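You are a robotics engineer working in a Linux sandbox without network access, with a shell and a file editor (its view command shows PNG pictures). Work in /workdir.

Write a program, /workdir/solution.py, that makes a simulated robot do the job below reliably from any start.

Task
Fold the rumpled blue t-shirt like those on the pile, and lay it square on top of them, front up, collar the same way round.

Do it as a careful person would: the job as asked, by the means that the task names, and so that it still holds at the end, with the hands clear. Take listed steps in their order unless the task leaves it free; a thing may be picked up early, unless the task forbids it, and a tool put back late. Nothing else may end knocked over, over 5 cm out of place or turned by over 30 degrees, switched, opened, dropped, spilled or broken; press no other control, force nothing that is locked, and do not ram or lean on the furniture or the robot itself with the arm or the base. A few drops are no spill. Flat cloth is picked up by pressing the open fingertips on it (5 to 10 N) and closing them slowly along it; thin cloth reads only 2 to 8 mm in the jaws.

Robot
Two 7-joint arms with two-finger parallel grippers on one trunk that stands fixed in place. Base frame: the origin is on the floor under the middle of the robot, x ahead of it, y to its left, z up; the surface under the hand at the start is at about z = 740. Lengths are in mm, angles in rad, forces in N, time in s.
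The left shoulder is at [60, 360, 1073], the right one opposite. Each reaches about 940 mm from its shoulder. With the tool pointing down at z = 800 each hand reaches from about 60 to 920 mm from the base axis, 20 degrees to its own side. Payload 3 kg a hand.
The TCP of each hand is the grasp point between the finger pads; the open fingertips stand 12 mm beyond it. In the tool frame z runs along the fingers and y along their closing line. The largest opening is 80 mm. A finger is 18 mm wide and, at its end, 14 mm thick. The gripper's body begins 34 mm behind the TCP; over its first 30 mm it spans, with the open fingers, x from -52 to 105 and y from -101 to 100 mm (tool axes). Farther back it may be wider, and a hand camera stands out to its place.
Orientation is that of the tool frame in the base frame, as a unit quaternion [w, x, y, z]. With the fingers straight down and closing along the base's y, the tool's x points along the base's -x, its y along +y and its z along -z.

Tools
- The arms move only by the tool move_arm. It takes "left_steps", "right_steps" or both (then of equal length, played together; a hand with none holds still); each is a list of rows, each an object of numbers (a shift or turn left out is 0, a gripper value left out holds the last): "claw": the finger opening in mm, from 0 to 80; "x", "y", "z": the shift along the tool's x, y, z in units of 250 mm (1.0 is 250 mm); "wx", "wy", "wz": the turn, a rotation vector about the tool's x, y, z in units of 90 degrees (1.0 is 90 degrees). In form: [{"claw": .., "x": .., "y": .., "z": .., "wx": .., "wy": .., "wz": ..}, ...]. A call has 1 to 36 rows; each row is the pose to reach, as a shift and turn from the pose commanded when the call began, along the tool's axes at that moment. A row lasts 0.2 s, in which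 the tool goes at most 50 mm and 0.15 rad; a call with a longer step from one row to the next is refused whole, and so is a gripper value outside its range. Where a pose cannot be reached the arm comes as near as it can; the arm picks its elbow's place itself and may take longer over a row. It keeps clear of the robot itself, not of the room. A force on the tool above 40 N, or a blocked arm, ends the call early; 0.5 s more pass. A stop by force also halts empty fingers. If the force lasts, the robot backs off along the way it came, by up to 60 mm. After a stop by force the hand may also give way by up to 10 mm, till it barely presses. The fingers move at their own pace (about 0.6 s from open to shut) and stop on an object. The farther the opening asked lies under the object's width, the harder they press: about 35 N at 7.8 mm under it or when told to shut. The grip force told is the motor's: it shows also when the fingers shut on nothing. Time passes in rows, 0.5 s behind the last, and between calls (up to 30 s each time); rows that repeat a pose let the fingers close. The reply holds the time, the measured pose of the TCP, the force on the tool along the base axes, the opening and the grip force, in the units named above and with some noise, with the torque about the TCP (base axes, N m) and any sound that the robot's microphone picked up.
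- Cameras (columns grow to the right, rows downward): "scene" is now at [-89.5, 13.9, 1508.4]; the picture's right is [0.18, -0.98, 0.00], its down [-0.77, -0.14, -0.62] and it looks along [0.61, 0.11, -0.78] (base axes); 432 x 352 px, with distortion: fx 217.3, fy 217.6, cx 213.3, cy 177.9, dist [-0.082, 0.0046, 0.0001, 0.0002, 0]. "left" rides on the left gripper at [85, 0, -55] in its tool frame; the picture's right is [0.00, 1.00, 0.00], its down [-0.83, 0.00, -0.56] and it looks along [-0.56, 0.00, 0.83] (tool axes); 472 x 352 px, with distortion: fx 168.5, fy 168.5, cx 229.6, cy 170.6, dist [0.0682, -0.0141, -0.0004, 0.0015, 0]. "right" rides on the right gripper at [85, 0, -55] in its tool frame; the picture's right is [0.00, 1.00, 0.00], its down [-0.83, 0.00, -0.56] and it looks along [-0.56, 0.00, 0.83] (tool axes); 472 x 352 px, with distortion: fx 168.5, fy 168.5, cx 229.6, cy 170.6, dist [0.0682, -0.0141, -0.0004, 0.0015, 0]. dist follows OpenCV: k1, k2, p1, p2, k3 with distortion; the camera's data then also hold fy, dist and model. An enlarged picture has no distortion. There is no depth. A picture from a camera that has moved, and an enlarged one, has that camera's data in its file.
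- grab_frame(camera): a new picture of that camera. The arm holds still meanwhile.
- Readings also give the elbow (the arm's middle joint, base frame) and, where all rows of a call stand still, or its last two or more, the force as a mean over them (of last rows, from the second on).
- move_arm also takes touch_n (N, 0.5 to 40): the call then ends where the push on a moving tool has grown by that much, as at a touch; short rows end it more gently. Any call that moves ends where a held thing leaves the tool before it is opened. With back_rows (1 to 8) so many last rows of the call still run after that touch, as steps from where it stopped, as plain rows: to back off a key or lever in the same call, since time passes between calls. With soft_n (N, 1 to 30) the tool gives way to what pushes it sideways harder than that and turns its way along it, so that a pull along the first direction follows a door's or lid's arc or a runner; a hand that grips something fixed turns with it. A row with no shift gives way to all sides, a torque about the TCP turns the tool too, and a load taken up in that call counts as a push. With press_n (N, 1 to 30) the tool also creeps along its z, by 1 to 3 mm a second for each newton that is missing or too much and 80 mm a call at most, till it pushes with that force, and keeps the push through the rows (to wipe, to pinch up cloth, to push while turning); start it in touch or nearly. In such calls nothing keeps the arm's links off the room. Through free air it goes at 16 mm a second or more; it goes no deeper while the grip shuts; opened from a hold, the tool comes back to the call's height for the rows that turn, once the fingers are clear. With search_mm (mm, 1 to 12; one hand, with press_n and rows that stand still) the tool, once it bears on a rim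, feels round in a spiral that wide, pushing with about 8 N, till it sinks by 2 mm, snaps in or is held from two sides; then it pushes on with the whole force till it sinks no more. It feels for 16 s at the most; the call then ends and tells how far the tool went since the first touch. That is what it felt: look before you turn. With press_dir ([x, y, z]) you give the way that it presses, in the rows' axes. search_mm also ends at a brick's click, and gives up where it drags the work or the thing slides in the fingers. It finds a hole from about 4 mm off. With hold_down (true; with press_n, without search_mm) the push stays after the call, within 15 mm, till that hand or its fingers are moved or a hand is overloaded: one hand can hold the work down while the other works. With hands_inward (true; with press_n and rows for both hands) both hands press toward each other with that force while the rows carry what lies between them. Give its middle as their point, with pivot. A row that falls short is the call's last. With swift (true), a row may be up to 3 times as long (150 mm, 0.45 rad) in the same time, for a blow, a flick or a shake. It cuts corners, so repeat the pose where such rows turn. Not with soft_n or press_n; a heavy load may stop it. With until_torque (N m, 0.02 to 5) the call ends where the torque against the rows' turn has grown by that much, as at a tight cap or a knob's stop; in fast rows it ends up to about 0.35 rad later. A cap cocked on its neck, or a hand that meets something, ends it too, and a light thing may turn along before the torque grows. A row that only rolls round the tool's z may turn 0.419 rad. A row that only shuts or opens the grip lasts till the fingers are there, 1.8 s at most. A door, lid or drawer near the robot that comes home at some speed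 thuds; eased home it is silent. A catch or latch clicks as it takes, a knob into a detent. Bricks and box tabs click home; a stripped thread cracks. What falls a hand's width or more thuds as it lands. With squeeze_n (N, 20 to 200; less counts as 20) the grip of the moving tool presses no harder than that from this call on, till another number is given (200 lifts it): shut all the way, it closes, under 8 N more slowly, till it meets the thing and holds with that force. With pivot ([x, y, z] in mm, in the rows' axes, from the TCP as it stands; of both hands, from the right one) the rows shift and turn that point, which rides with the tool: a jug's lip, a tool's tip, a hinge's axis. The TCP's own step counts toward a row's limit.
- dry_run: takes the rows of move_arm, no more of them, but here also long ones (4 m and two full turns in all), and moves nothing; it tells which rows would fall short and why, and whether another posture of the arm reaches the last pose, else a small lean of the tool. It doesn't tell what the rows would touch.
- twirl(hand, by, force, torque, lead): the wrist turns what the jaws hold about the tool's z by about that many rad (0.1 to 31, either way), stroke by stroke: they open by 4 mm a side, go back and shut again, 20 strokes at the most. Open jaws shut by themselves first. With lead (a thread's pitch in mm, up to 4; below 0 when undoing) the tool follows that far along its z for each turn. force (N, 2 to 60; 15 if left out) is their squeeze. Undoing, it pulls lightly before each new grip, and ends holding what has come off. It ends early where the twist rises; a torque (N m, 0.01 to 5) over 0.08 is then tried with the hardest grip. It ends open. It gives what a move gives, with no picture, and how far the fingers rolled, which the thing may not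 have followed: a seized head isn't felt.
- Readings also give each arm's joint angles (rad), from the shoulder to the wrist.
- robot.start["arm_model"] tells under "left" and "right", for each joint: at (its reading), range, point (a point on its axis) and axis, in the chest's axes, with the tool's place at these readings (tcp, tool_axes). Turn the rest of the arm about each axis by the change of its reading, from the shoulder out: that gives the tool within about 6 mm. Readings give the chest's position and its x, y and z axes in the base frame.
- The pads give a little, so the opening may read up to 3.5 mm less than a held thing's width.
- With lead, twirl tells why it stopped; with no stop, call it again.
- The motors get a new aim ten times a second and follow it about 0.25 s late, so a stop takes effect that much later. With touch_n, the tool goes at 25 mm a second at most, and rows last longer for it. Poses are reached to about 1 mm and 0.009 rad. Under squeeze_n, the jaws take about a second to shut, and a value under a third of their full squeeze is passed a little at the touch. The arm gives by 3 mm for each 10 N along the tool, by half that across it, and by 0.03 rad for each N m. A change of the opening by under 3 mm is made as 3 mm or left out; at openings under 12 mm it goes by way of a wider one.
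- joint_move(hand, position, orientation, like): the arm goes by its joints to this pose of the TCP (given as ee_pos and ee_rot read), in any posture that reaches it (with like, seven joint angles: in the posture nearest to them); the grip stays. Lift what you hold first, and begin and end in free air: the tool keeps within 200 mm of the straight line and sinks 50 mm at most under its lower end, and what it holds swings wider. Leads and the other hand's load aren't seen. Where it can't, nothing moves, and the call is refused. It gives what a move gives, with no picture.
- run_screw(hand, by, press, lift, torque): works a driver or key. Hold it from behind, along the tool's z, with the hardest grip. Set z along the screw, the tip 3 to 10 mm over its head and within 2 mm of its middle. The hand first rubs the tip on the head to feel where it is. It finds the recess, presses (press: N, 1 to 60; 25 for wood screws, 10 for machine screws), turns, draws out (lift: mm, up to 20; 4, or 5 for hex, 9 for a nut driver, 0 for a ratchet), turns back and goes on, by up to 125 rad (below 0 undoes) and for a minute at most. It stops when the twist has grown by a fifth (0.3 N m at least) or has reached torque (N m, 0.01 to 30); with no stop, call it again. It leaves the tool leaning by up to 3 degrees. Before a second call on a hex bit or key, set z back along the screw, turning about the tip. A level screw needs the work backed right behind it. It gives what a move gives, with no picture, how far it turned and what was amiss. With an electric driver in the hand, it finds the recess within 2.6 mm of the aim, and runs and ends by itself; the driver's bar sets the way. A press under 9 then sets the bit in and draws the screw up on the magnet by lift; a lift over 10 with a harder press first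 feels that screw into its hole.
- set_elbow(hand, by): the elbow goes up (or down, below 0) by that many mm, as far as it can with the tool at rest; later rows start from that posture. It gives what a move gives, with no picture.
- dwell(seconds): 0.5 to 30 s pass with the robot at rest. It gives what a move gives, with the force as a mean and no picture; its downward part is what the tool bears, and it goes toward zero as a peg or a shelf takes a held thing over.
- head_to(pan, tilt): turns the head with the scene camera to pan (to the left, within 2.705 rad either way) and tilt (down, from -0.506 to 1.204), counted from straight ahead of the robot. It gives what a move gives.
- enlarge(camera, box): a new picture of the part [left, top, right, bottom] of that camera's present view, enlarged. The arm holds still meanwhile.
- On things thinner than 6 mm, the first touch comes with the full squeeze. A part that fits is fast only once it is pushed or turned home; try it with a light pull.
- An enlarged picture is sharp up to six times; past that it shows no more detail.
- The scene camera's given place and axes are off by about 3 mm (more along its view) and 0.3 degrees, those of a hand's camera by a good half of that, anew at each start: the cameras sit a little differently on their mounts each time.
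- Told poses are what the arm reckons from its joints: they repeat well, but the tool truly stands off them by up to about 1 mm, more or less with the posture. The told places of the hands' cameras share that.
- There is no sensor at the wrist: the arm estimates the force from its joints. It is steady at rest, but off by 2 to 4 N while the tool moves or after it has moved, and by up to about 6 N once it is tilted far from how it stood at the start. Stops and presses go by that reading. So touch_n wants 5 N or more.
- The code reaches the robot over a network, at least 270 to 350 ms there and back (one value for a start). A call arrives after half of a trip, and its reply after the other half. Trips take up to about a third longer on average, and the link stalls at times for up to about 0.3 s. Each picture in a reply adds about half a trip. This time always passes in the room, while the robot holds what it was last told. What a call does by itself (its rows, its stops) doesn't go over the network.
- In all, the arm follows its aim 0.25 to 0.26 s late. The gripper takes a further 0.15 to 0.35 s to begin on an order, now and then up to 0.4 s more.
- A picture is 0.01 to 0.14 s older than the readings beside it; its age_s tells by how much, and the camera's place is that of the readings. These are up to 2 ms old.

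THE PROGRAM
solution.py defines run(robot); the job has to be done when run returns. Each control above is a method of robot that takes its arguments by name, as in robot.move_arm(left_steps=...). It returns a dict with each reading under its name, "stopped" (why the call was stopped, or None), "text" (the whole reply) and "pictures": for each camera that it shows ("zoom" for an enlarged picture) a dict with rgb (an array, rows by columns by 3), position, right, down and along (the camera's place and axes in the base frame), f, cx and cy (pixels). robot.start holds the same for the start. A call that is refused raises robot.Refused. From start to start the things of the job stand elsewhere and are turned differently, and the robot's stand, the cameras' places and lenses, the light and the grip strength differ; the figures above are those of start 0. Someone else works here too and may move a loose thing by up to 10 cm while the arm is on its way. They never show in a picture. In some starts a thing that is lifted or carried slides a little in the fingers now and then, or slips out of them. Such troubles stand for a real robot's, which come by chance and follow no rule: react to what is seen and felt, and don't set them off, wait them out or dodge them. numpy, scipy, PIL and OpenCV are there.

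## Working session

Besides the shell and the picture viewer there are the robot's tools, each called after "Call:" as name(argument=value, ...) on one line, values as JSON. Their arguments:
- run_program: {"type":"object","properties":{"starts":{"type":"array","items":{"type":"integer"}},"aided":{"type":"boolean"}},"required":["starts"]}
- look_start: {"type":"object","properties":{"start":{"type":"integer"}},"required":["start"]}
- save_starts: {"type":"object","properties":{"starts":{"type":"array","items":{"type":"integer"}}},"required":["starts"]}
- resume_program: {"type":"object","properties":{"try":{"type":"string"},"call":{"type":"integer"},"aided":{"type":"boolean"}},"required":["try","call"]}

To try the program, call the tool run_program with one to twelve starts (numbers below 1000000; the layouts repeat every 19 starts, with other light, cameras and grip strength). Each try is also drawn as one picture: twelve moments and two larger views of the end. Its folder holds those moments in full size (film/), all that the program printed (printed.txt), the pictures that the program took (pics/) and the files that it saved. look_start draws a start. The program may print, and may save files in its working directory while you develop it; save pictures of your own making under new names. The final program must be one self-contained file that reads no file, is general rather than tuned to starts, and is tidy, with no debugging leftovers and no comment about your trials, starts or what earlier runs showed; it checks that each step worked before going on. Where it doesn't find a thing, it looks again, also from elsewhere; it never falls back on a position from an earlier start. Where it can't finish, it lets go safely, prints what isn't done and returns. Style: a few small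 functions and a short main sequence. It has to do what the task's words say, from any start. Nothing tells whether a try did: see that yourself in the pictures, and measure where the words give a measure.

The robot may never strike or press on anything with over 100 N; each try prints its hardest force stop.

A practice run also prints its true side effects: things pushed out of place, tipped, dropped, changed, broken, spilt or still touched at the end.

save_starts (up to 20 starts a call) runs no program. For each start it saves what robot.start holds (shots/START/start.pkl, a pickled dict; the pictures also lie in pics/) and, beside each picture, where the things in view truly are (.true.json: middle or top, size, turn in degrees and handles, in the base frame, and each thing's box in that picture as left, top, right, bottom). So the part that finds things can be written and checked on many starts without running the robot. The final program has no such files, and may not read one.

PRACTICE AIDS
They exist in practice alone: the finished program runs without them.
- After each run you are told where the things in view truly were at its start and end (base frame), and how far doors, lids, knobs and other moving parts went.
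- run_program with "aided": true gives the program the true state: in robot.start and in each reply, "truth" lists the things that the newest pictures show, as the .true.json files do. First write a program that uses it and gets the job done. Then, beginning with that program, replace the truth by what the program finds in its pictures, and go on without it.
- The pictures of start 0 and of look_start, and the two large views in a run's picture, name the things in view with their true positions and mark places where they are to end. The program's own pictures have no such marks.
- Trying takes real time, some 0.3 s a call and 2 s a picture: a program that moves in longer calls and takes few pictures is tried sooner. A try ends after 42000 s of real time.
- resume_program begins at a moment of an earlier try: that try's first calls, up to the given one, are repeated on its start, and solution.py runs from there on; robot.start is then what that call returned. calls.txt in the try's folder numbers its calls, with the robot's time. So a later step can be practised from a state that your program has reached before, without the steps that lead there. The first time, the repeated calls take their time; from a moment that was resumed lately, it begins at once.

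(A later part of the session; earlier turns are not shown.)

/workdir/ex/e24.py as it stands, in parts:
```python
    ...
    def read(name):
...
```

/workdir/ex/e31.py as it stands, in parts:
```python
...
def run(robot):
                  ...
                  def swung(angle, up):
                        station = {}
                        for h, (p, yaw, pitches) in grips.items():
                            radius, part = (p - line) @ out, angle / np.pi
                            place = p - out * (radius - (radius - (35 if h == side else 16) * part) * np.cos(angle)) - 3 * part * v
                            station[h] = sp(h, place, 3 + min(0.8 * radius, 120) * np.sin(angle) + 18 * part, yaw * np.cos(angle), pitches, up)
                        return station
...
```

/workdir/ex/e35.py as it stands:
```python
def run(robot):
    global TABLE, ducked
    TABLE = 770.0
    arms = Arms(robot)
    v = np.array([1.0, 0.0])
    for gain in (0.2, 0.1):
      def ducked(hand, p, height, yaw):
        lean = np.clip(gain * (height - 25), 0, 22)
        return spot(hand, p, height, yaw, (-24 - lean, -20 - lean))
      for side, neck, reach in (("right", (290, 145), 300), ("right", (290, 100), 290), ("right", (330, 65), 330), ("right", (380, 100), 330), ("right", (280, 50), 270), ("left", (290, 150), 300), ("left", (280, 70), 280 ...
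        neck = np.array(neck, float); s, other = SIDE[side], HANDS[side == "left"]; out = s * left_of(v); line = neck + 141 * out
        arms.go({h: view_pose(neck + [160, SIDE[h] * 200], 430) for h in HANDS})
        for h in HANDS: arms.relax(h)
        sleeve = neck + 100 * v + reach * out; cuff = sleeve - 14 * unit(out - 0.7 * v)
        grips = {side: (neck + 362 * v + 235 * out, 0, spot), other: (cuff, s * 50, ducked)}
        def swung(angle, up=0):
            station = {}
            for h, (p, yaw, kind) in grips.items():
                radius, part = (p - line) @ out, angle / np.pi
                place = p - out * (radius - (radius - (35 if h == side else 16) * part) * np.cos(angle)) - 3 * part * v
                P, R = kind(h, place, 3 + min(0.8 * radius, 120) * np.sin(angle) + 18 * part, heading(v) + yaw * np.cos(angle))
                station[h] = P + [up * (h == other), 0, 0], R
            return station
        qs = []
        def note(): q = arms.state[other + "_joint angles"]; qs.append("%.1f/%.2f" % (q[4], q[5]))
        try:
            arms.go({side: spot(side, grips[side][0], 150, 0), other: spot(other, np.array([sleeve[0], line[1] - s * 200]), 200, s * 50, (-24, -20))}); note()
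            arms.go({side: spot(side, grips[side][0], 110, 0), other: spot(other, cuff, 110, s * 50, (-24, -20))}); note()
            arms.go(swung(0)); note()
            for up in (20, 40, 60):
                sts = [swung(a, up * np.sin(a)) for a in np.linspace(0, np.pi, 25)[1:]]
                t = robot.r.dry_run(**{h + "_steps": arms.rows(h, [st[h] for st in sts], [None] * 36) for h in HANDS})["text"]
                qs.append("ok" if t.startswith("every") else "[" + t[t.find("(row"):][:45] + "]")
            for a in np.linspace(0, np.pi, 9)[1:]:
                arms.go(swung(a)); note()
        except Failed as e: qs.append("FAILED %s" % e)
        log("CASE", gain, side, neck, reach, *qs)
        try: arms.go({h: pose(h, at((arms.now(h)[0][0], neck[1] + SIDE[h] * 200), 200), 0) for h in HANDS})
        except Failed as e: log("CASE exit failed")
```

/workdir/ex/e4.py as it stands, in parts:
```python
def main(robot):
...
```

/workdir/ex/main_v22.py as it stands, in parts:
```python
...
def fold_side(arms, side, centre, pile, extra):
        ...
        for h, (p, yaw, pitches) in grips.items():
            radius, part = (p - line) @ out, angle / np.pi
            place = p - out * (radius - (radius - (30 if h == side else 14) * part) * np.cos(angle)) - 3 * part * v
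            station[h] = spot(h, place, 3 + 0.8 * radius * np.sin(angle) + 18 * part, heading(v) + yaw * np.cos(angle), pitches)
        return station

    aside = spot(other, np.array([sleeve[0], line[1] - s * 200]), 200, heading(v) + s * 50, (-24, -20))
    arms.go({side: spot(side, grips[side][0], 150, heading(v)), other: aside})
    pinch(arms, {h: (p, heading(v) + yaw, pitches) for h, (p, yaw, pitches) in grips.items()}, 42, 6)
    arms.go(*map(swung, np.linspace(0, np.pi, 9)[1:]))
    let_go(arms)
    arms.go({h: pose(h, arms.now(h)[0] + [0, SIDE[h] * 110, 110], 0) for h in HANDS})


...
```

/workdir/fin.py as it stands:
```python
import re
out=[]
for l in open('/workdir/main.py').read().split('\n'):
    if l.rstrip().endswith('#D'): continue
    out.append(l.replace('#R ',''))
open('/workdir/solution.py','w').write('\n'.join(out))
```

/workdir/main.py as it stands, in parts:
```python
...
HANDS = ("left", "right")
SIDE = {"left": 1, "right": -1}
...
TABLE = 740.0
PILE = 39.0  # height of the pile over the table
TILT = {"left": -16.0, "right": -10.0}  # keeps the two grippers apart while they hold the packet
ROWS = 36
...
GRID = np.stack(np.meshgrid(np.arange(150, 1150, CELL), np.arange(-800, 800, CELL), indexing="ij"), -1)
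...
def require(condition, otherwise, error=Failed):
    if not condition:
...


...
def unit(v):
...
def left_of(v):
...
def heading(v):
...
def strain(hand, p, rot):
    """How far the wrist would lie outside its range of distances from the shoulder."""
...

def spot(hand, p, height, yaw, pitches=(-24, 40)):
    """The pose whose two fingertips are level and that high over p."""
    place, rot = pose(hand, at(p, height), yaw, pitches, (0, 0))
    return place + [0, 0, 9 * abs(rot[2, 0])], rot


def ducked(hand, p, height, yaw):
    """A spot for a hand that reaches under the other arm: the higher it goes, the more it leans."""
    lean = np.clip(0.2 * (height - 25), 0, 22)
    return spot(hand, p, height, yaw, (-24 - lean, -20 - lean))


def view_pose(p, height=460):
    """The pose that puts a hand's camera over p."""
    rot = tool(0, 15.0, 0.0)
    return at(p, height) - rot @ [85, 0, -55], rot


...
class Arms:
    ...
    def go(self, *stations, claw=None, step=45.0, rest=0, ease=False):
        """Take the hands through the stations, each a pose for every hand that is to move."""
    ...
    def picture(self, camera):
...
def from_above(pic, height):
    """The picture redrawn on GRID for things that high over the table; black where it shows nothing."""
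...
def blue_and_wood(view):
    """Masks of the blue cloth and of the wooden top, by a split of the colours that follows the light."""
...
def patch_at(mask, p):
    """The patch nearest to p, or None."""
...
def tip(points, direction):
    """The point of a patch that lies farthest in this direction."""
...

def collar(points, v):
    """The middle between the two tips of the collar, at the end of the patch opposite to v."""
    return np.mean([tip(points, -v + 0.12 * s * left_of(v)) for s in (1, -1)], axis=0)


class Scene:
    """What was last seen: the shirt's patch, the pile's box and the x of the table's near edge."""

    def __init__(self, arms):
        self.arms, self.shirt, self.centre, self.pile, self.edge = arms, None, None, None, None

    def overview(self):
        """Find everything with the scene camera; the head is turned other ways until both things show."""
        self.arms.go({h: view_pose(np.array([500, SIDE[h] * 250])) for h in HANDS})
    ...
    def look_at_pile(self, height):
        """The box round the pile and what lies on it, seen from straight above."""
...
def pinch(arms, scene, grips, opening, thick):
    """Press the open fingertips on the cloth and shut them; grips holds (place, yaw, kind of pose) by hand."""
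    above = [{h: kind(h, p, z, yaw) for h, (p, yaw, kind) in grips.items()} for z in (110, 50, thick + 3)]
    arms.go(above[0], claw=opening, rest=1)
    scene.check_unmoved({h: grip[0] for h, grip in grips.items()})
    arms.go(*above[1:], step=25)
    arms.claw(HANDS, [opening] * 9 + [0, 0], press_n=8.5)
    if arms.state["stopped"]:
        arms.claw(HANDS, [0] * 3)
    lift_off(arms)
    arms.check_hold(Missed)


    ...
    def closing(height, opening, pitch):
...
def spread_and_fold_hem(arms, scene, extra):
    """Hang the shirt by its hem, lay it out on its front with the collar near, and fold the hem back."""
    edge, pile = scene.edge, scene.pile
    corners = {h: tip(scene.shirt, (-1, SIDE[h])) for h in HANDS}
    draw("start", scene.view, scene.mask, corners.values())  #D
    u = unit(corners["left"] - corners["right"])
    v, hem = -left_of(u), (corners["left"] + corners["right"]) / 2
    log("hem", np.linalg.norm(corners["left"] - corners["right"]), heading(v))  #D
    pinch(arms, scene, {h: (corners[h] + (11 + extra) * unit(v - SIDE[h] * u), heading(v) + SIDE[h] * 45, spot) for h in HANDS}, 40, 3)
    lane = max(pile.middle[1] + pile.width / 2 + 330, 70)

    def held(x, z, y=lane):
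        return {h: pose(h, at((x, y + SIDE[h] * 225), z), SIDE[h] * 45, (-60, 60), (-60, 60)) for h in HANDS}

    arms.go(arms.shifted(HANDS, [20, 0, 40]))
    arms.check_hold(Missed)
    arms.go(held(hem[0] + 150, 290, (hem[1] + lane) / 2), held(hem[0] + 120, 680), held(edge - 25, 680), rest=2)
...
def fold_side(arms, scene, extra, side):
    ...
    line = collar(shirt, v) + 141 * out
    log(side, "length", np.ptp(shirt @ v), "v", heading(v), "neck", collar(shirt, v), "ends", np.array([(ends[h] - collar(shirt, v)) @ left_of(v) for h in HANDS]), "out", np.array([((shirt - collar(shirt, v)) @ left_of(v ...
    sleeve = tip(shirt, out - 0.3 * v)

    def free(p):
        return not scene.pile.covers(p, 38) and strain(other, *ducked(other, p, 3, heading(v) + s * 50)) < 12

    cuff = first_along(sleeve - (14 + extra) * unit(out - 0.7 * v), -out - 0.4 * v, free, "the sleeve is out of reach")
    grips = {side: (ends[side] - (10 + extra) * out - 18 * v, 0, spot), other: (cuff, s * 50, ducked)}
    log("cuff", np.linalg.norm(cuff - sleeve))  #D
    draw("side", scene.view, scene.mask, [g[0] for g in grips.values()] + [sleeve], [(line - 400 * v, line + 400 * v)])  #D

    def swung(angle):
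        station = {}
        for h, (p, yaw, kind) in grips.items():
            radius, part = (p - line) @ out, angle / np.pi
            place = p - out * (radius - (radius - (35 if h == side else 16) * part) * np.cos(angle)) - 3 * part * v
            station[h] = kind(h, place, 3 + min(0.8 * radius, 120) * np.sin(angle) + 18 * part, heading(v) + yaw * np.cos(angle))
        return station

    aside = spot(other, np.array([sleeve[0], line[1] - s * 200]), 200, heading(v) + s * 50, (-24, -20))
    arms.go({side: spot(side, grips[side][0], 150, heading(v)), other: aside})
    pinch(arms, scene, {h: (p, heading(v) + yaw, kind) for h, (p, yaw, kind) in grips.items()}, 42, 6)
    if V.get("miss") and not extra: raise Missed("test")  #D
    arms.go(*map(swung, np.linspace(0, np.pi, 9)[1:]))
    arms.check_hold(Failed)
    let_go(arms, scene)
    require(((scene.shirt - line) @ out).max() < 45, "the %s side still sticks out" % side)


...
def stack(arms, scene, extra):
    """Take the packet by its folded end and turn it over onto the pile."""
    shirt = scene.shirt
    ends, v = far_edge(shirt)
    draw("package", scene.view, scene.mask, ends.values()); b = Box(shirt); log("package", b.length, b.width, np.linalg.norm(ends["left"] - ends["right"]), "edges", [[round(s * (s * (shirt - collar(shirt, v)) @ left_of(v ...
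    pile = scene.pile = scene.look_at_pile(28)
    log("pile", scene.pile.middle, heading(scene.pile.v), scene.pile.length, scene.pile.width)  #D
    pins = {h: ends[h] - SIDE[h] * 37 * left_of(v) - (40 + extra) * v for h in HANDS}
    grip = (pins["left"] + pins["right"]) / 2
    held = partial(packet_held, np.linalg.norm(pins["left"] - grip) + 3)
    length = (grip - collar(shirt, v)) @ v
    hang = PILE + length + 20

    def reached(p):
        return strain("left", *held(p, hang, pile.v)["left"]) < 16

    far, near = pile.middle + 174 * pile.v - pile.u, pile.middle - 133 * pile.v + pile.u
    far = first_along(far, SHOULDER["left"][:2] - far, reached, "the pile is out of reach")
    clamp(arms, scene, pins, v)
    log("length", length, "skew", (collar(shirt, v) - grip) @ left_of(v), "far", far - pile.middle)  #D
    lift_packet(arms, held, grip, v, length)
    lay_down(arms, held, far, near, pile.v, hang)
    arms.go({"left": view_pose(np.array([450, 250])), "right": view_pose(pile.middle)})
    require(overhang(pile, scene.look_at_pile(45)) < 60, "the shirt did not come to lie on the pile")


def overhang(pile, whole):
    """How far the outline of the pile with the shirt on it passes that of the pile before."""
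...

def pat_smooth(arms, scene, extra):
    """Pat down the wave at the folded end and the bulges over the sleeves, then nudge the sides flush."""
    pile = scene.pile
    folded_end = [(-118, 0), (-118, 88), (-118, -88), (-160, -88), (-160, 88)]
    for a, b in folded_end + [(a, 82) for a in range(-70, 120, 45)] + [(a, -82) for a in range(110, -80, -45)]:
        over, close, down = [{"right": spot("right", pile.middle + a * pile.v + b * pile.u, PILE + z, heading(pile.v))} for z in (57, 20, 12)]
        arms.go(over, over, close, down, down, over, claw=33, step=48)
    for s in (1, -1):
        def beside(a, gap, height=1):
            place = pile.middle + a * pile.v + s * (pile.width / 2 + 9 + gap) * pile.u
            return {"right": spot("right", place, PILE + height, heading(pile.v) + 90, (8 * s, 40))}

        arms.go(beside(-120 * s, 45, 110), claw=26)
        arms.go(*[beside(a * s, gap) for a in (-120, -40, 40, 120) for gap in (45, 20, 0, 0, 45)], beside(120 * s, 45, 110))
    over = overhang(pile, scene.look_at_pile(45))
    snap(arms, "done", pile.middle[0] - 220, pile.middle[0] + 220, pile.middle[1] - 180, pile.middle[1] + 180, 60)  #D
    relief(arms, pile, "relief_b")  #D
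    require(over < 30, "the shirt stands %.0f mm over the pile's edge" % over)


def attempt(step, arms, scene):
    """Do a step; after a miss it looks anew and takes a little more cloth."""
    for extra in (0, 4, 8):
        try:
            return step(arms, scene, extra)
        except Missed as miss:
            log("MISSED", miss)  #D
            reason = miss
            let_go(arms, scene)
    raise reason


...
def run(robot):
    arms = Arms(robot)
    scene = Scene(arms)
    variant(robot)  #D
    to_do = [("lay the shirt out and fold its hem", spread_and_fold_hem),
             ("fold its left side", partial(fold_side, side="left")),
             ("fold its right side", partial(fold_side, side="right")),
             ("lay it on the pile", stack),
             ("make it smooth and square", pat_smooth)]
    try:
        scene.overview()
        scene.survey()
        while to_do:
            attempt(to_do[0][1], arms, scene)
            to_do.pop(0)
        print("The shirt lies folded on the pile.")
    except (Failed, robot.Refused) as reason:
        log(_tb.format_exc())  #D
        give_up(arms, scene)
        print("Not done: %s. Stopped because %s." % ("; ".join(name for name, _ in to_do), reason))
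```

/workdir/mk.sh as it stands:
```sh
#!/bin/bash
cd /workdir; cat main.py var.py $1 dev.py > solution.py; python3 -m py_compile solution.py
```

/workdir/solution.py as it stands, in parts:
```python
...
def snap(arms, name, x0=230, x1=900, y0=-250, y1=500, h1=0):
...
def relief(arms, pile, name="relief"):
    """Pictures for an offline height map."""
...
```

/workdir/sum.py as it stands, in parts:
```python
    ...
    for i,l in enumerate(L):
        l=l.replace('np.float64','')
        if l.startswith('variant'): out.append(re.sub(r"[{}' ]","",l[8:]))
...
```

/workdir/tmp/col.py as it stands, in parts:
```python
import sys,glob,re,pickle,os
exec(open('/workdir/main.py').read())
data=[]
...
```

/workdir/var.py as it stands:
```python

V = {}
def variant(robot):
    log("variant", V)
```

Call:
run_program(starts=[0], aided=true)

```text
start 0: the program ran to its end; ended at 406 s after 237 calls; force stops 2, the hardest at 106 N; side effects: none; picture: runs/045_start0/film.png
truly, at the start (base frame, mm): blue t-shirt middle [578.0, 74.0, 751.0], its own corners (two of the hem, then the upper outer ends) [[332.0, 305.0, 742.0], [336.0, -136.0, 741.0], [716.0, -185.0, 762.0], [723.0, 306.0, 741.0]], the middle of its top edge [736.0, 60.0, 742.0], 56% lying open; folded blue t-shirt middle [524.0, -384.0, 769.0], turned -89.0 degrees; folded blue t-shirt middle [541.0, -379.0, 749.0], turned -91.0 degrees
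truly, at the end (base frame, mm): blue t-shirt middle [578.0, 74.0, 751.0], its own corners (two of the hem, then the upper outer ends) [[332.0, 305.0, 742.0], [336.0, -136.0, 741.0], [716.0, -185.0, 762.0], [723.0, 306.0, 741.0]], the middle of its top edge [736.0, 60.0, 742.0], 56% lying open; folded blue t-shirt middle [524.0, -385.0, 769.0], turned -88.0 degrees; folded blue t-shirt middle [541.0, -379.0, 749.0], turned -91.0 degrees
```

```bash
cd /workdir; grep "^CASE\|Error\|Failed" runs/045_start0/log.txt | cut -c1-330
```

```text
CASE 0.2 right [290.0, 145.0] 300 0.3/0.44 -0.3/0.21 -0.5/-0.00 ok ok ok -0.5/-0.06 -0.4/-0.20 -0.1/-0.18 0.1/0.03 0.2/0.26 0.3/0.40 0.4/0.39 0.5/0.30
CASE 0.2 right [290.0, 100.0] 290 0.2/0.40 -0.3/0.25 -0.4/0.07 ok ok ok -0.4/0.00 -0.4/-0.13 -0.2/-0.09 0.0/0.09 0.1/0.34 0.2/0.48 0.3/0.48 0.4/0.39
CASE 0.2 right [330.0, 65.0] 330 0.0/0.35 0.1/0.39 0.1/0.24 ok ok ok 0.1/0.13 0.1/-0.03 0.2/-0.01 0.4/0.15 0.4/0.38 0.5/0.53 0.6/0.55 0.7/0.47
CASE 0.2 right [380.0, 100.0] 330 0.4/0.39 -0.2/0.39 -0.2/0.23 ok ok ok -0.2/0.12 -0.2/-0.06 -0.1/-0.09 0.1/0.06 0.2/0.26 0.3/0.40 0.4/0.43 0.5/0.37
CASE 0.2 right [280.0, 50.0] 270 0.3/0.35 -0.4/0.31 -0.5/0.13 ok ok ok -0.6/0.10 -0.6/-0.00 -0.7/0.04 -0.6/0.27 -0.4/0.47 -0.1/0.56 0.0/0.56 0.2/0.48
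CASE 0.2 left [290.0, 150.0] 300 -0.1/0.36 -0.4/0.76 -0.4/0.68 ok ok ok -0.4/0.62 -0.5/0.45 -0.6/0.49 -0.6/0.71 -0.5/0.90 -0.4/0.99 -0.2/0.93 0.0/0.79
CASE 0.2 left [280.0, 70.0] 280 -0.1/0.32 -0.1/0.52 -0.1/0.37 ok ok ok -0.1/0.30 -0.1/0.20 -0.1/0.24 -0.1/0.44 0.0/0.64 0.1/0.79 0.3/0.78 0.4/0.71
CASE 0.1 right [290.0, 145.0] 300 0.1/0.43 -0.2/0.20 -0.2/-0.01 ok ok ok -0.2/-0.01 -0.2/-0.04 -0.1/0.02 -0.0/0.14 0.1/0.31 0.2/0.39 0.3/0.37 0.4/0.27
CASE 0.1 right [290.0, 100.0] 290 0.2/0.39 -0.3/0.27 -0.4/0.06 ok ok ok -0.4/0.06 -0.4/0.04 -0.5/0.09 -0.5/0.25 -0.5/0.42 -0.3/0.47 -0.1/0.44 0.1/0.36
CASE 0.1 right [330.0, 65.0] 330 0.2/0.36 -0.1/0.39 -0.1/0.25 ok ok ok -0.1/0.21 -0.2/0.14 -0.2/0.17 -0.3/0.27 -0.2/0.41 -0.1/0.47 -0.0/0.44 0.1/0.36
CASE 0.1 right [380.0, 100.0] 330 0.4/0.40 -0.2/0.39 -0.2/0.23 ok ok ok -0.2/0.20 -0.2/0.12 -0.3/0.12 -0.3/0.21 -0.3/0.35 -0.1/0.41 -0.0/0.40 0.1/0.32
CASE 0.1 right [280.0, 50.0] 270 0.3/0.36 -0.4/0.31 -0.5/0.14 ok ok ok -0.5/0.14 -0.6/0.12 -0.7/0.21 -0.7/0.38 -0.6/0.54 -0.5/0.62 -0.4/0.56 -0.2/0.47
CASE 0.1 left [290.0, 150.0] 300 -0.1/0.36 -0.4/0.77 -0.4/0.68 ok ok ok -0.4/0.68 -0.4/0.58 -0.5/0.62 -0.5/0.74 -0.4/0.86 -0.3/0.94 -0.2/0.88 -0.0/0.79
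CASE 0.1 left [280.0, 70.0] 280 -0.1/0.32 -0.1/0.52 -0.1/0.38 ok ok ok -0.1/0.36 -0.1/0.32 -0.2/0.37 -0.2/0.50 -0.1/0.65 -0.0/0.74 0.1/0.74 0.2/0.68
```

```bash
cd /workdir; grep -B1 "stopped" runs/045_start0/log.txt | sed 's/ q\[[^]]*\]//g' | cut -c1-330; grep -h "force stops [1-9]" runs/*/printed.txt | head; grep -l "force on the tool\|by force" runs/0[2-4]*/log.txt | head
```

```text
#31 move_arm t=65.8/44 l[437,-250,894] F2.1 o79.9 r[692,-170,892] F-0.2 o79.9
#32 move_arm t=67.4/46 l[435,-251,793] F0.5 o79.9 r[691,-170,790] F-0.1 o79.9 stops so far: 1, the hardest at 106 N | stopped in row 3 (left hand): the force on the tool passed its limit at 106 N (the readings are from after the stop); the commanded pose is now the measured one
--
#129 move_arm t=270.1/181 l[436,-250,896] F-0.8 o79.9 r[692,-171,891] F0.0 o79.9 stops so far: 1, the hardest at 106 N
#130 move_arm t=271.8/182 l[435,-250,794] F0.8 o79.9 r[691,-171,791] F0.7 o79.9 stops so far: 2, the hardest at 106 N | stopped in row 3 (left hand): the force on the tool passed its limit at 97 N (the readings are from after the stop); the commanded pose is now the measured one
runs/028_start3/log.txt
runs/029_start62/log.txt
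runs/045_start0/log.txt
```

```bash
cd /workdir; grep -h -B1 "force on the tool" runs/028_start3/log.txt runs/029_start62/log.txt | sed 's/ q\[[^]]*\]//g' | cut -c1-260; python3 - <<'E'
s=open('/workdir/main.py').read()
i=s.index('def collar('); j=s.index('class Scene')
s=s[:i]+'''def collar(points, v):
    """The middle between the two tips of the collar, at the end of the patch opposite to v."""
    end = points[points @ v < (points @ v).min() + 45]
    across = (end - end.mean(0)) @ left_of(v)
    return np.mean([tip(end[abs(across - 60 * s) < 37], -v + 0.12 * s * left_of(v)) for s in (1, -1)], axis=0)


'''+s[j:]
open('/workdir/main.py','w').write(s)
s=open('/workdir/ex/e35.py').read()
s=s.replace("    TABLE = 770.0\n","").replace("(0.2, 0.1)","(0.0, 0.1, 0.15)").replace("[up * (h == other), 0, 0]","[0, 0, up * (h == other)]")
s=s.replace("            arms.go(swung(0)); note()\n","").replace("(20, 40, 60)","(0, 20, 40, 60)")
s=s.replace("for a in np.linspace(0, np.pi, 25)[1:]]","for a in np.linspace(0, np.pi, 25)]")
s=s.replace("""            for a in np.linspace(0, np.pi, 9)[1:]:
                arms.go(swung(a)); note()
""","")
s=s.replace("""("right", (290, 100), 290), ""","""("right", (330, 55), 305), """).replace("""("right", (280, 50), 270), ("left", (290, 150), 300), ("left", (280, 70), 280)""","""("right", (280, 50), 330), ("left", (290, 150), 335), ("left", (380, 100), 335)""")
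open('/workdir/ex/e35.py','w').write(s)
E
./mk.sh ex/e35.py; grep -n "arms.go" ex/e35.py | cut -c1-170
```

```text
#10 move_arm t=14.2/52 l[329,235,758] F8.1 o3.5 r[308,-179,756] F2.1 o3.5
#11 move_arm t=15.1/70 l[328,235,759] F2.8 o3.5 r[307,-179,756] F0.8 o3.5 stops so far: 1, the hardest at 50 N | stopped in row 1 (right hand): the force on the tool passed its limit at 50 N (the readings are from after the stop); the commanded pose is now the
--
    raise Failed(self.state["stopped"] or "a hand fell %.0f mm short of its place" % miss)
<run_path>.Failed: stopped in row 1 (right hand): the force on the tool passed its limit at 50 N (the readings are from after the stop); the commanded pose is now the measured one
--
wrong left 0 0 7608 1120
#40 move_arm t=77.0/810 l[418,-266,784] F3.1 o42.2 r[631,-194,780] F0.6 o42.4 stops so far: 1, the hardest at 40 N | stopped in row 5 (left hand): the force on the tool passed its limit at 40 N (the readings are from after the stop); the commanded pose is now 
12:        arms.go({h: view_pose(neck + [160, SIDE[h] * 200], 430) for h in HANDS})
27:            arms.go({side: spot(side, grips[side][0], 150, 0), other: spot(other, np.array([sleeve[0], line[1] - s * 200]), 200, s * 50, (-24, -20))}); note()
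28:            arms.go({side: spot(side, grips[side][0], 110, 0), other: spot(other, cuff, 110, s * 50, (-24, -20))}); note()
35:        try: arms.go({h: pose(h, at((arms.now(h)[0][0], neck[1] + SIDE[h] * 200), 200), 0) for h in HANDS})
```

Call:
run_program(starts=[0], aided=true)

```text
start 0: the program ran to its end; ended at 305 s after 178 calls; force stops 0; side effects: none; picture: runs/046_start0/film.png
truly, at the start (base frame, mm): blue t-shirt middle [578.0, 74.0, 751.0], its own corners (two of the hem, then the upper outer ends) [[332.0, 305.0, 742.0], [336.0, -136.0, 741.0], [716.0, -185.0, 762.0], [723.0, 306.0, 741.0]], the middle of its top edge [736.0, 60.0, 742.0], 56% lying open; folded blue t-shirt middle [524.0, -384.0, 769.0], turned -89.0 degrees; folded blue t-shirt middle [541.0, -379.0, 749.0], turned -91.0 degrees
truly, at the end (base frame, mm): blue t-shirt middle [578.0, 74.0, 751.0], its own corners (two of the hem, then the upper outer ends) [[332.0, 305.0, 742.0], [336.0, -136.0, 741.0], [716.0, -185.0, 762.0], [723.0, 306.0, 741.0]], the middle of its top edge [736.0, 60.0, 742.0], 56% lying open; folded blue t-shirt middle [524.0, -384.0, 769.0], turned -89.0 degrees; folded blue t-shirt middle [541.0, -379.0, 749.0], turned -91.0 degrees
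```

```bash
cd /workdir; grep "^CASE\|Error\|Failed" runs/046_start0/log.txt | sed 's/the arm would //g' | cut -c1-230
```

```text
CASE 0.0 right [290.0, 145.0] 300 0.3/0.32 -0.2/0.14 ok ok ok ok
CASE 0.0 right [330.0, 55.0] 305 0.2/0.24 0.1/0.32 ok ok ok ok
CASE 0.0 right [330.0, 65.0] 330 -0.1/0.25 0.5/0.38 ok ok ok ok
CASE 0.0 right [380.0, 100.0] 330 0.5/0.30 -0.1/0.34 ok ok ok ok
CASE 0.0 right [280.0, 50.0] 330 0.0/0.23 -0.1/0.33 ok ok ok ok
CASE 0.0 left [290.0, 150.0] 335 -0.2/0.29 -0.4/0.93 [(row 1: the arm is stretched; short by 106.0 ] [(row 1: the arm is stretched; short by 106.0 ] [(row 1: the arm is stretched; short by 106.0 ] [(row 1: the arm is stretched; sh
CASE 0.0 left [380.0, 100.0] 335 0.0/0.31 -0.2/0.86 [(row 1: the arm is stretched; short by 95.0 m] [(row 1: the arm is stretched; short by 95.0 m] [(row 1: the arm is stretched; short by 95.0 m] [(row 1: the arm is stretched; sho
CASE 0.1 right [290.0, 145.0] 300 0.2/0.31 0.0/0.14 ok ok ok ok
CASE 0.1 right [330.0, 55.0] 305 0.0/0.24 0.3/0.33 ok ok ok ok
CASE 0.1 right [330.0, 65.0] 330 0.3/0.24 0.0/0.34 ok ok ok ok
CASE 0.1 right [380.0, 100.0] 330 0.5/0.31 -0.1/0.33 ok ok ok ok
CASE 0.1 right [280.0, 50.0] 330 0.0/0.24 -0.1/0.33 ok ok ok ok
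CASE 0.1 left [290.0, 150.0] 335 -0.1/0.29 -0.2/0.88 [(row 1: the arm is stretched; short by 104.0 ] [(row 1: the arm is stretched; short by 104.0 ] [(row 1: the arm is stretched; short by 104.0 ] [(row 1: the arm is stretched; sh
CASE 0.1 left [380.0, 100.0] 335 0.1/0.30 -0.0/0.91 [(row 1: the arm is stretched; short by 98.0 m] [(row 1: the arm is stretched; short by 98.0 m] [(row 1: the arm is stretched; short by 98.0 m] [(row 1: the arm is stretched; sho
CASE 0.2 right [290.0, 145.0] 300 0.2/0.30 0.0/0.13 ok ok ok ok
CASE 0.2 right [330.0, 55.0] 305 0.0/0.23 0.3/0.33 ok ok ok ok
CASE 0.2 right [330.0, 65.0] 330 -0.0/0.25 0.4/0.38 ok ok ok ok
CASE 0.2 right [380.0, 100.0] 330 0.5/0.31 -0.1/0.34 ok ok ok ok
CASE 0.2 right [280.0, 50.0] 330 0.0/0.23 -0.1/0.32 ok ok ok ok
CASE 0.2 left [290.0, 150.0] 335 -0.2/0.28 -0.3/0.90 [(row 1: the arm is stretched; short by 105.0 ] [(row 1: the arm is stretched; short by 105.0 ] [(row 1: the arm is stretched; short by 105.0 ] [(row 1: the arm is stretched; sh
CASE 0.2 left [380.0, 100.0] 335 0.1/0.31 -0.0/0.90 [(row 1: the arm is stretched; short by 99.0 m] [(row 1: the arm is stretched; short by 99.0 m] [(row 1: the arm is stretched; short by 99.0 m] [(row 1: the arm is stretched; sho
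```

```bash
cd /workdir; grep "right length\|cuff" runs/031_start51/log.txt | cut -c1-200; grep -B4 "^Traceback" runs/031_start51/log.txt | grep "^#" | cut -c1-220 | head -4; grep -v "^#" runs/034_start0/log.txt | cut -c1-200 | head -30; grep -h "^left length" runs/0[2-4]*/log.txt | sed 's/np.float64//g' | python3 -c "
import sys,re
v=[(float(re.search(r'neck \[.*?, (.*?)\]',l).group(1))+float(re.search(r'out \[(.*?),',l).group(1)),float(re.search(r'out \[(.*?),',l).group(1))) for l in sys.stdin if 'out [' in l]
print(len(v),[round(a) for a,b in sorted(v)[-12:]],sorted(round(b) for a,b in v)[-10:])"; grep -h "^cuff" runs/0[34]*/log.txt | awk '{print int($2)}' | sort -n | uniq -c | tr '\n' ';'
```

```text
cuff 14.0
right length 377.8 v -0.8 neck [334.2, 68.4] ends [144.3, -234.1] out [151.6, 342.3]
cuff 14.0
#42 move_arm t=76.9/912 l[492,-258,765] F-1.4 o42.4 q[1.0,1.0,-0.0,1.5,-0.0,0.3,0.1] r[687,-160,763] F1.1 o42.0 q[0.3,0.8,-0.0,1.7,0.0,0.6,0.3]
#43 move_arm t=83.7/1053 l[498,-262,756] F7.3 o5.0 q[1.0,1.0,-0.0,1.5,-0.0,0.3,0.1] r[687,-160,756] F6.9 o2.3 q[0.3,0.8,-0.0,1.7,0.0,0.6,0.3]
#44 move_arm t=85.4/1088 l[496,-263,763] F-1.7 o4.6 q[1.0,1.0,-0.0,1.5,-0.0,0.3,0.1] r[686,-160,765] F-0.1 o2.3 q[0.3,0.8,-0.0,1.8,0.0,0.6,0.3]
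#45 move_arm t=87.1/1124 l[490,-219,846] F-1.8 o4.6 q[1.1,0.7,-0.1,1.8,-0.0,0.3,0.3] r[687,-130,806] F-1.2 o2.3 q[0.4,0.7,-0.0,1.7,0.0,0.7,0.4]
CASE 275 150 left 300 [(0, [(90), (90), (90)]), (0.15, [(90), (90), (90)]), (0.25, [(90), (90), (90)])]
CASE 275 150 left 342 [(0, [(90), (90), (90)]), (0.15, [(90), (90), (90)]), (0.25, [(90), (90), (90)])]
CASE 275 150 right 300 [(0, [(60), (90), (90)]), (0.15, [(90), (90), (90)]), (0.25, [(90), (90), (90)])]
CASE 275 150 right 342 [(0, [(0), (60), (0)]), (0.15, [(60), (60), (90)]), (0.25, [(90), (60), (90)])]
CASE 345 60 left 300 [(0, [(60), (90), (90)]), (0.15, [(90), (90), (90)]), (0.25, [(90), (90), (90)])]
CASE 345 60 left 342 [(0, [(30), (90), (30)]), (0.15, [(90), (90), (90)]), (0.25, [(90), (90), (90)])]
CASE 345 60 right 300 [(0, [(60), (90), (90)]), (0.15, [(90), (90), (90)]), (0.25, [(90), (90), (90)])]
CASE 345 60 right 342 [(0, [(0), (30), (0)]), (0.15, [(60), (60), (90)]), (0.25, [(90), (60), (90)])]
CASE 400 100 left 300 [(0, [(90), (90), (90)]), (0.15, [(90), (90), (90)]), (0.25, [(90), (90), (90)])]
CASE 400 100 left 342 [(0, [(60), (60), (90, right hand would fall short: row 3, 9 (row 3: the arm is stretched; short by 22.)]), (0.15, [(90), (90), (90, right hand would fall short: row 3 (row 3: th
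CASE 400 100 right 300 [(0, [(0), (90), (30)]), (0.15, [(90), (60), (90)]), (0.25, [(90), (60), (90)])]
CASE 400 100 right 342 [(0, [(-30), (0), (-60)]), (0.15, [(60), (30), (60)]), (0.25, [(90), (30), (90)])]
91 [448, 448, 449, 450, 450, 451, 451, 452, 455, 460, 461, 468] [306, 307, 308, 313, 313, 315, 316, 316, 317, 320]
     74 14;      1 15;      7 18;      4 19;      2 21;      5 22;      3 26;      2 28;      1 29;      5 30;      2 31;      1 33;      1 35;      1 49;
```

```bash
cd /workdir; python3 - <<'E'
s=open('main.py').read()
def rep(a,b):
    global s
    assert s.count(a)==1,(a,s.count(a)); s=s.replace(a,b)
i=s.index('def ducked('); j=s.index('def view_pose(')
s=s[:i]+s[j:]
rep('''TILT = {"left"''','''UPRIGHT, LEANING = (-24, 40), (-24, -20)  # pitches allowed to a hand, and to one that reaches under the other arm
TILT = {"left"''')
rep('def spot(hand, p, height, yaw, pitches=(-24, 40)):','def spot(hand, p, height, yaw, pitches=UPRIGHT):')
rep('grips holds (place, yaw, kind of pose) by hand','grips holds (place, yaw, pitches) by hand')
rep('{h: kind(h, p, z, yaw) for h, (p, yaw, kind) in grips.items()}','{h: spot(h, p, z, yaw, pitches) for h, (p, yaw, pitches) in grips.items()}')
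rep('heading(v) + SIDE[h] * 45, spot) for h in HANDS}','heading(v) + SIDE[h] * 45, UPRIGHT) for h in HANDS}')
rep('*ducked(other, p, 3, heading(v) + s * 50))','*spot(other, p, 3, heading(v) + s * 50, LEANING))')
rep('- 18 * v, 0, spot), other: (cuff, s * 50, ducked)}','- 18 * v, 0, UPRIGHT), other: (cuff, s * 50, LEANING)}')
rep('''        for h, (p, yaw, kind) in grips.items():
            radius''','''        for h, (p, yaw, pitches) in grips.items():
            radius''')
rep('''            station[h] = kind(h, place, 3 + min(0.8 * radius, 120) * np.sin(angle) + 18 * part, heading(v) + yaw * np.cos(angle))
''','''            height = 3 + min(0.8 * radius, 120) * np.sin(angle) + 18 * part
            duck = 0.17 * max(height - 25, 0) if h == other else 0
            station[h] = spot(h, place, height, heading(v) + yaw * np.cos(angle), np.subtract(pitches, duck))
''')
rep('heading(v) + s * 50, (-24, -20))','heading(v) + s * 50, LEANING)')
rep('{h: (p, heading(v) + yaw, kind) for h, (p, yaw, kind) in grips.items()}','{h: (p, heading(v) + yaw, pitches) for h, (p, yaw, pitches) in grips.items()}')
rep('(40 + extra) * v','(43 + extra) * v')
rep('pile.middle + 174 * pile.v - pile.u, pile.middle - 133 * pile.v + pile.u','pile.middle + 174 * pile.v - 2 * pile.u, pile.middle - (130 - 3 * extra) * pile.v')
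open('main.py','w').write(s)
E
python3 fin.py; python3 -m py_compile solution.py; grep -n "log(\|draw(\|snap(\|V\[\|V\.\|relief\|#D\|#R\|ducked\|kind" solution.py; python3 -m pyflakes solution.py 2>&1 | head; awk 'length>130' solution.py | cut -c1-170; wc -l solution.py; sed -n '/^def spread_and_fold_hem/,/^def packet_held/p' solution.py
```

```text
python3.13: No module named pyflakes
                self.edge = np.median([top[top[:, 1] == y, 0].min() for y in np.unique(top[:, 1]) if abs(y - self.centre[1]) < 200])
    pitch = {h: min(np.arange(TILT[h], -19, -2), key=lambda a: strain(h, *closing(8, 8, dict.fromkeys(HANDS, a))[h])) for h in HANDS}
    pinch(arms, scene, {h: (corners[h] + (11 + extra) * unit(v - SIDE[h] * u), heading(v) + SIDE[h] * 45, UPRIGHT) for h in HANDS}, 40, 3)
        over, close, down = [{"right": spot("right", pile.middle + a * pile.v + b * pile.u, PILE + z, heading(pile.v))} for z in (57, 20, 12)]
563 solution.py
def spread_and_fold_hem(arms, scene, extra):
    """Hang the shirt by its hem, lay it out on its front with the collar near, and fold the hem back."""
    edge, pile = scene.edge, scene.pile
    corners = {h: tip(scene.shirt, (-1, SIDE[h])) for h in HANDS}
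    u = unit(corners["left"] - corners["right"])
    v, hem = -left_of(u), (corners["left"] + corners["right"]) / 2
    pinch(arms, scene, {h: (corners[h] + (11 + extra) * unit(v - SIDE[h] * u), heading(v) + SIDE[h] * 45, UPRIGHT) for h in HANDS}, 40, 3)
    lane = max(pile.middle[1] + pile.width / 2 + 330, 70)

    def held(x, z, y=lane):
        return {h: pose(h, at((x, y + SIDE[h] * 225), z), SIDE[h] * 45, (-60, 60), (-60, 60)) for h in HANDS}

    arms.go(arms.shifted(HANDS, [20, 0, 40]))
    arms.check_hold(Missed)
    arms.go(held(hem[0] + 150, 290, (hem[1] + lane) / 2), held(hem[0] + 120, 680), held(edge - 25, 680), rest=2)
    scene.centre = np.array([edge + 200, lane])
    arms.check_hold(Failed)
    arms.go(held(edge - 15, 548), held(edge + 285, 408), held(edge + 530, 250))
    arms.check_hold(Failed)
    laid = blue_and_wood(from_above(arms.picture("scene"), 3))[0] & (GRID[..., 0] > edge - 10) & (abs(GRID[..., 1] - lane) < 120)
    laid = patch_at(laid, (edge + 120, lane))
    require(laid is not None, "the collar is not to be seen on the table")
    neck = laid[:, 0].min()
    arms.go(held(edge + 420, 258), held(neck + 256, 168), held(neck + 138, 48), held(neck + 122, 13), step=35)
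    scene.centre = np.array([neck + 170, lane])
    let_go(arms, scene)
    ends, v = far_edge(scene.shirt)
    require(abs(np.ptp(scene.shirt @ v) - pile.length) < 50 and np.linalg.norm(ends["left"] - ends["right"]) > 1.3 * pile.width,
            "the shirt does not lie flat with its hem folded")


def fold_side(arms, scene, extra, side):
    """Fold one side and its sleeve onto the shirt's back."""
    shirt = scene.shirt
    ends, v = far_edge(shirt)
    s, other = SIDE[side], HANDS[side == "left"]
    out = s * left_of(v)
    line = collar(shirt, v) + 141 * out
    sleeve = tip(shirt, out - 0.3 * v)

    def free(p):
        return not scene.pile.covers(p, 38) and strain(other, *spot(other, p, 3, heading(v) + s * 50, LEANING)) < 12

    cuff = first_along(sleeve - (14 + extra) * unit(out - 0.7 * v), -out - 0.4 * v, free, "the sleeve is out of reach")
    grips = {side: (ends[side] - (10 + extra) * out - 18 * v, 0, UPRIGHT), other: (cuff, s * 50, LEANING)}

    def swung(angle):
        station = {}
        for h, (p, yaw, pitches) in grips.items():
            radius, part = (p - line) @ out, angle / np.pi
            place = p - out * (radius - (radius - (35 if h == side else 16) * part) * np.cos(angle)) - 3 * part * v
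            height = 3 + min(0.8 * radius, 120) * np.sin(angle) + 18 * part
            duck = 0.17 * max(height - 25, 0) if h == other else 0
            station[h] = spot(h, place, height, heading(v) + yaw * np.cos(angle), np.subtract(pitches, duck))
        return station

    aside = spot(other, np.array([sleeve[0], line[1] - s * 200]), 200, heading(v) + s * 50, LEANING)
    arms.go({side: spot(side, grips[side][0], 150, heading(v)), other: aside})
    pinch(arms, scene, {h: (p, heading(v) + yaw, pitches) for h, (p, yaw, pitches) in grips.items()}, 42, 6)
    arms.go(*map(swung, np.linspace(0, np.pi, 9)[1:]))
    arms.check_hold(Failed)
    let_go(arms, scene)
    require(((scene.shirt - line) @ out).max() < 45, "the %s side still sticks out" % side)


def packet_held(half, p, height, v, lean=0, rolls=(-70, 70)):
```

```bash
cd /workdir; python3 - <<'E'
s=open('main.py').read()
def rep(a,b):
    global s
    assert s.count(a)==1,(a,s.count(a)); s=s.replace(a,b)
rep('''                self.edge = np.median([top[top[:, 1] == y, 0].min() for y in np.unique(top[:, 1]) if abs(y - self.centre[1]) < 200])
''','''                top = top[abs(top[:, 1] - self.centre[1]) < 200]
                self.edge = np.median([top[top[:, 1] == y, 0].min() for y in np.unique(top[:, 1])])
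''')
rep('''    pitch = {h: min(np.arange(TILT[h], -19, -2), key=lambda a: strain(h, *closing(8, 8, dict.fromkeys(HANDS, a))[h])) for h in HANDS}
''','''    pitch = {h: min(np.arange(TILT[h], -19, -2), key=lambda a: strain(h, *closing(8, 8, dict.fromkeys(HANDS, a))[h]))
             for h in HANDS}
''')
rep('''    pinch(arms, scene, {h: (corners[h] + (11 + extra) * unit(v - SIDE[h] * u), heading(v) + SIDE[h] * 45, UPRIGHT) for h in HANDS}, 40, 3)
''','''    grips = {h: (corners[h] + (11 + extra) * unit(v - SIDE[h] * u), heading(v) + SIDE[h] * 45, UPRIGHT) for h in HANDS}
    pinch(arms, scene, grips, 40, 3)
''')
rep('''        over, close, down = [{"right": spot("right", pile.middle + a * pile.v + b * pile.u, PILE + z, heading(pile.v))} for z in (57, 20, 12)]
''','''        place = pile.middle + a * pile.v + b * pile.u
        over, close, down = [{"right": spot("right", place, PILE + z, heading(pile.v))} for z in (57, 20, 12)]
''')
rep('''    laid = blue_and_wood(from_above(arms.picture("scene"), 3))[0] & (GRID[..., 0] > edge - 10) & (abs(GRID[..., 1] - lane) < 120)
    laid = patch_at(laid, (edge + 120, lane))
''','''    blue = blue_and_wood(from_above(arms.picture("scene"), 3))[0]
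    laid = patch_at(blue & (GRID[..., 0] > edge - 10) & (abs(GRID[..., 1] - lane) < 120), (edge + 120, lane))
''')
rep('''    require(abs(np.ptp(scene.shirt @ v) - pile.length) < 50 and np.linalg.norm(ends["left"] - ends["right"]) > 1.3 * pile.width,
            "the shirt does not lie flat with its hem folded")
''','''    length, width = np.ptp(scene.shirt @ v), np.linalg.norm(ends["left"] - ends["right"])
    require(abs(length - pile.length) < 50 and width > 1.3 * pile.width, "the shirt does not lie flat with its hem folded")
''')
rep('''    length = (grip - collar(shirt, v)) @ v
    hang =''','''    length, skew = np.array([v, left_of(v)]) @ (grip - collar(shirt, v))
    require(abs(skew) < 35, "the collar is not in the middle of the packet")
    hang =''')
rep('"skew", (collar(shirt, v) - grip) @ left_of(v),','"skew", -skew,')
# split the finishing step in two small functions
i=s.index('def pat_smooth('); j=s.index('def attempt(')
s=s[:i]+'''def pat(arms, pile):
    """Pat down the wave at the folded end and the bulges over the sleeves."""
    folded_end = [(-118, 0), (-118, 88), (-118, -88), (-160, -88), (-160, 88)]
    for a, b in folded_end + [(a, 82) for a in range(-70, 120, 45)] + [(a, -82) for a in range(110, -80, -45)]:
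        place = pile.middle + a * pile.v + b * pile.u
        over, close, down = [{"right": spot("right", place, PILE + z, heading(pile.v))} for z in (57, 20, 12)]
        arms.go(over, over, close, down, down, over, claw=33, step=48)


def nudge(arms, pile, s):
    """Nudge one side of the shirt flush with the pile; s is 1 for the left side and -1 for the right."""
    def beside(a, gap, height=1):
        place = pile.middle + s * (a * pile.v + (pile.width / 2 + 9 + gap) * pile.u)
        return {"right": spot("right", place, PILE + height, heading(pile.v) + 90, (8 * s, 40))}

    arms.go(beside(-120, 45, 110), claw=26)
    arms.go(*[beside(a, gap) for a in (-120, -40, 40, 120) for gap in (45, 20, 0, 0, 45)], beside(120, 45, 110))


def neaten(arms, scene, extra):
    """Make the stacked shirt smooth and square, and see that it does not stand over the pile."""
    pile = scene.pile
    pat(arms, pile)
    for s in SIDE.values():
        nudge(arms, pile, s)
    over = overhang(pile, scene.look_at_pile(45))
    snap(arms, "done", pile.middle[0] - 220, pile.middle[0] + 220, pile.middle[1] - 180, pile.middle[1] + 180, 60)  #D
    relief(arms, pile, "relief_b")  #D
    require(over < 30, "the shirt stands %.0f mm over the pile's edge" % over)


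'''+s[j:]
rep('square", pat_smooth)','square", neaten)')
open('main.py','w').write(s)
E
python3 fin.py; python3 -m py_compile solution.py; grep -n "log(\|draw(\|snap(\|V\[\|V\.\|relief\|#D\|#R" solution.py; awk 'length>124' solution.py | wc -l; python3 - <<'E'
import ast,builtins,symtable
src=open('/workdir/solution.py').read()
top=symtable.symtable(src,'s','exec'); G={s.get_name() for s in top.get_symbols() if s.is_assigned() or s.is_imported() or s.is_namespace()}
used=set()
def walk(t):
    for s in t.get_symbols():
        if s.is_global() and s.is_referenced(): used.add(s.get_name())
    for c in t.get_children(): walk(c)
walk(top)
print('undefined',used-G-set(dir(builtins)),'unused',G-used)
E
cp solution.py ex/final_047.py
```

```text
1
undefined set() unused {'run'}
```

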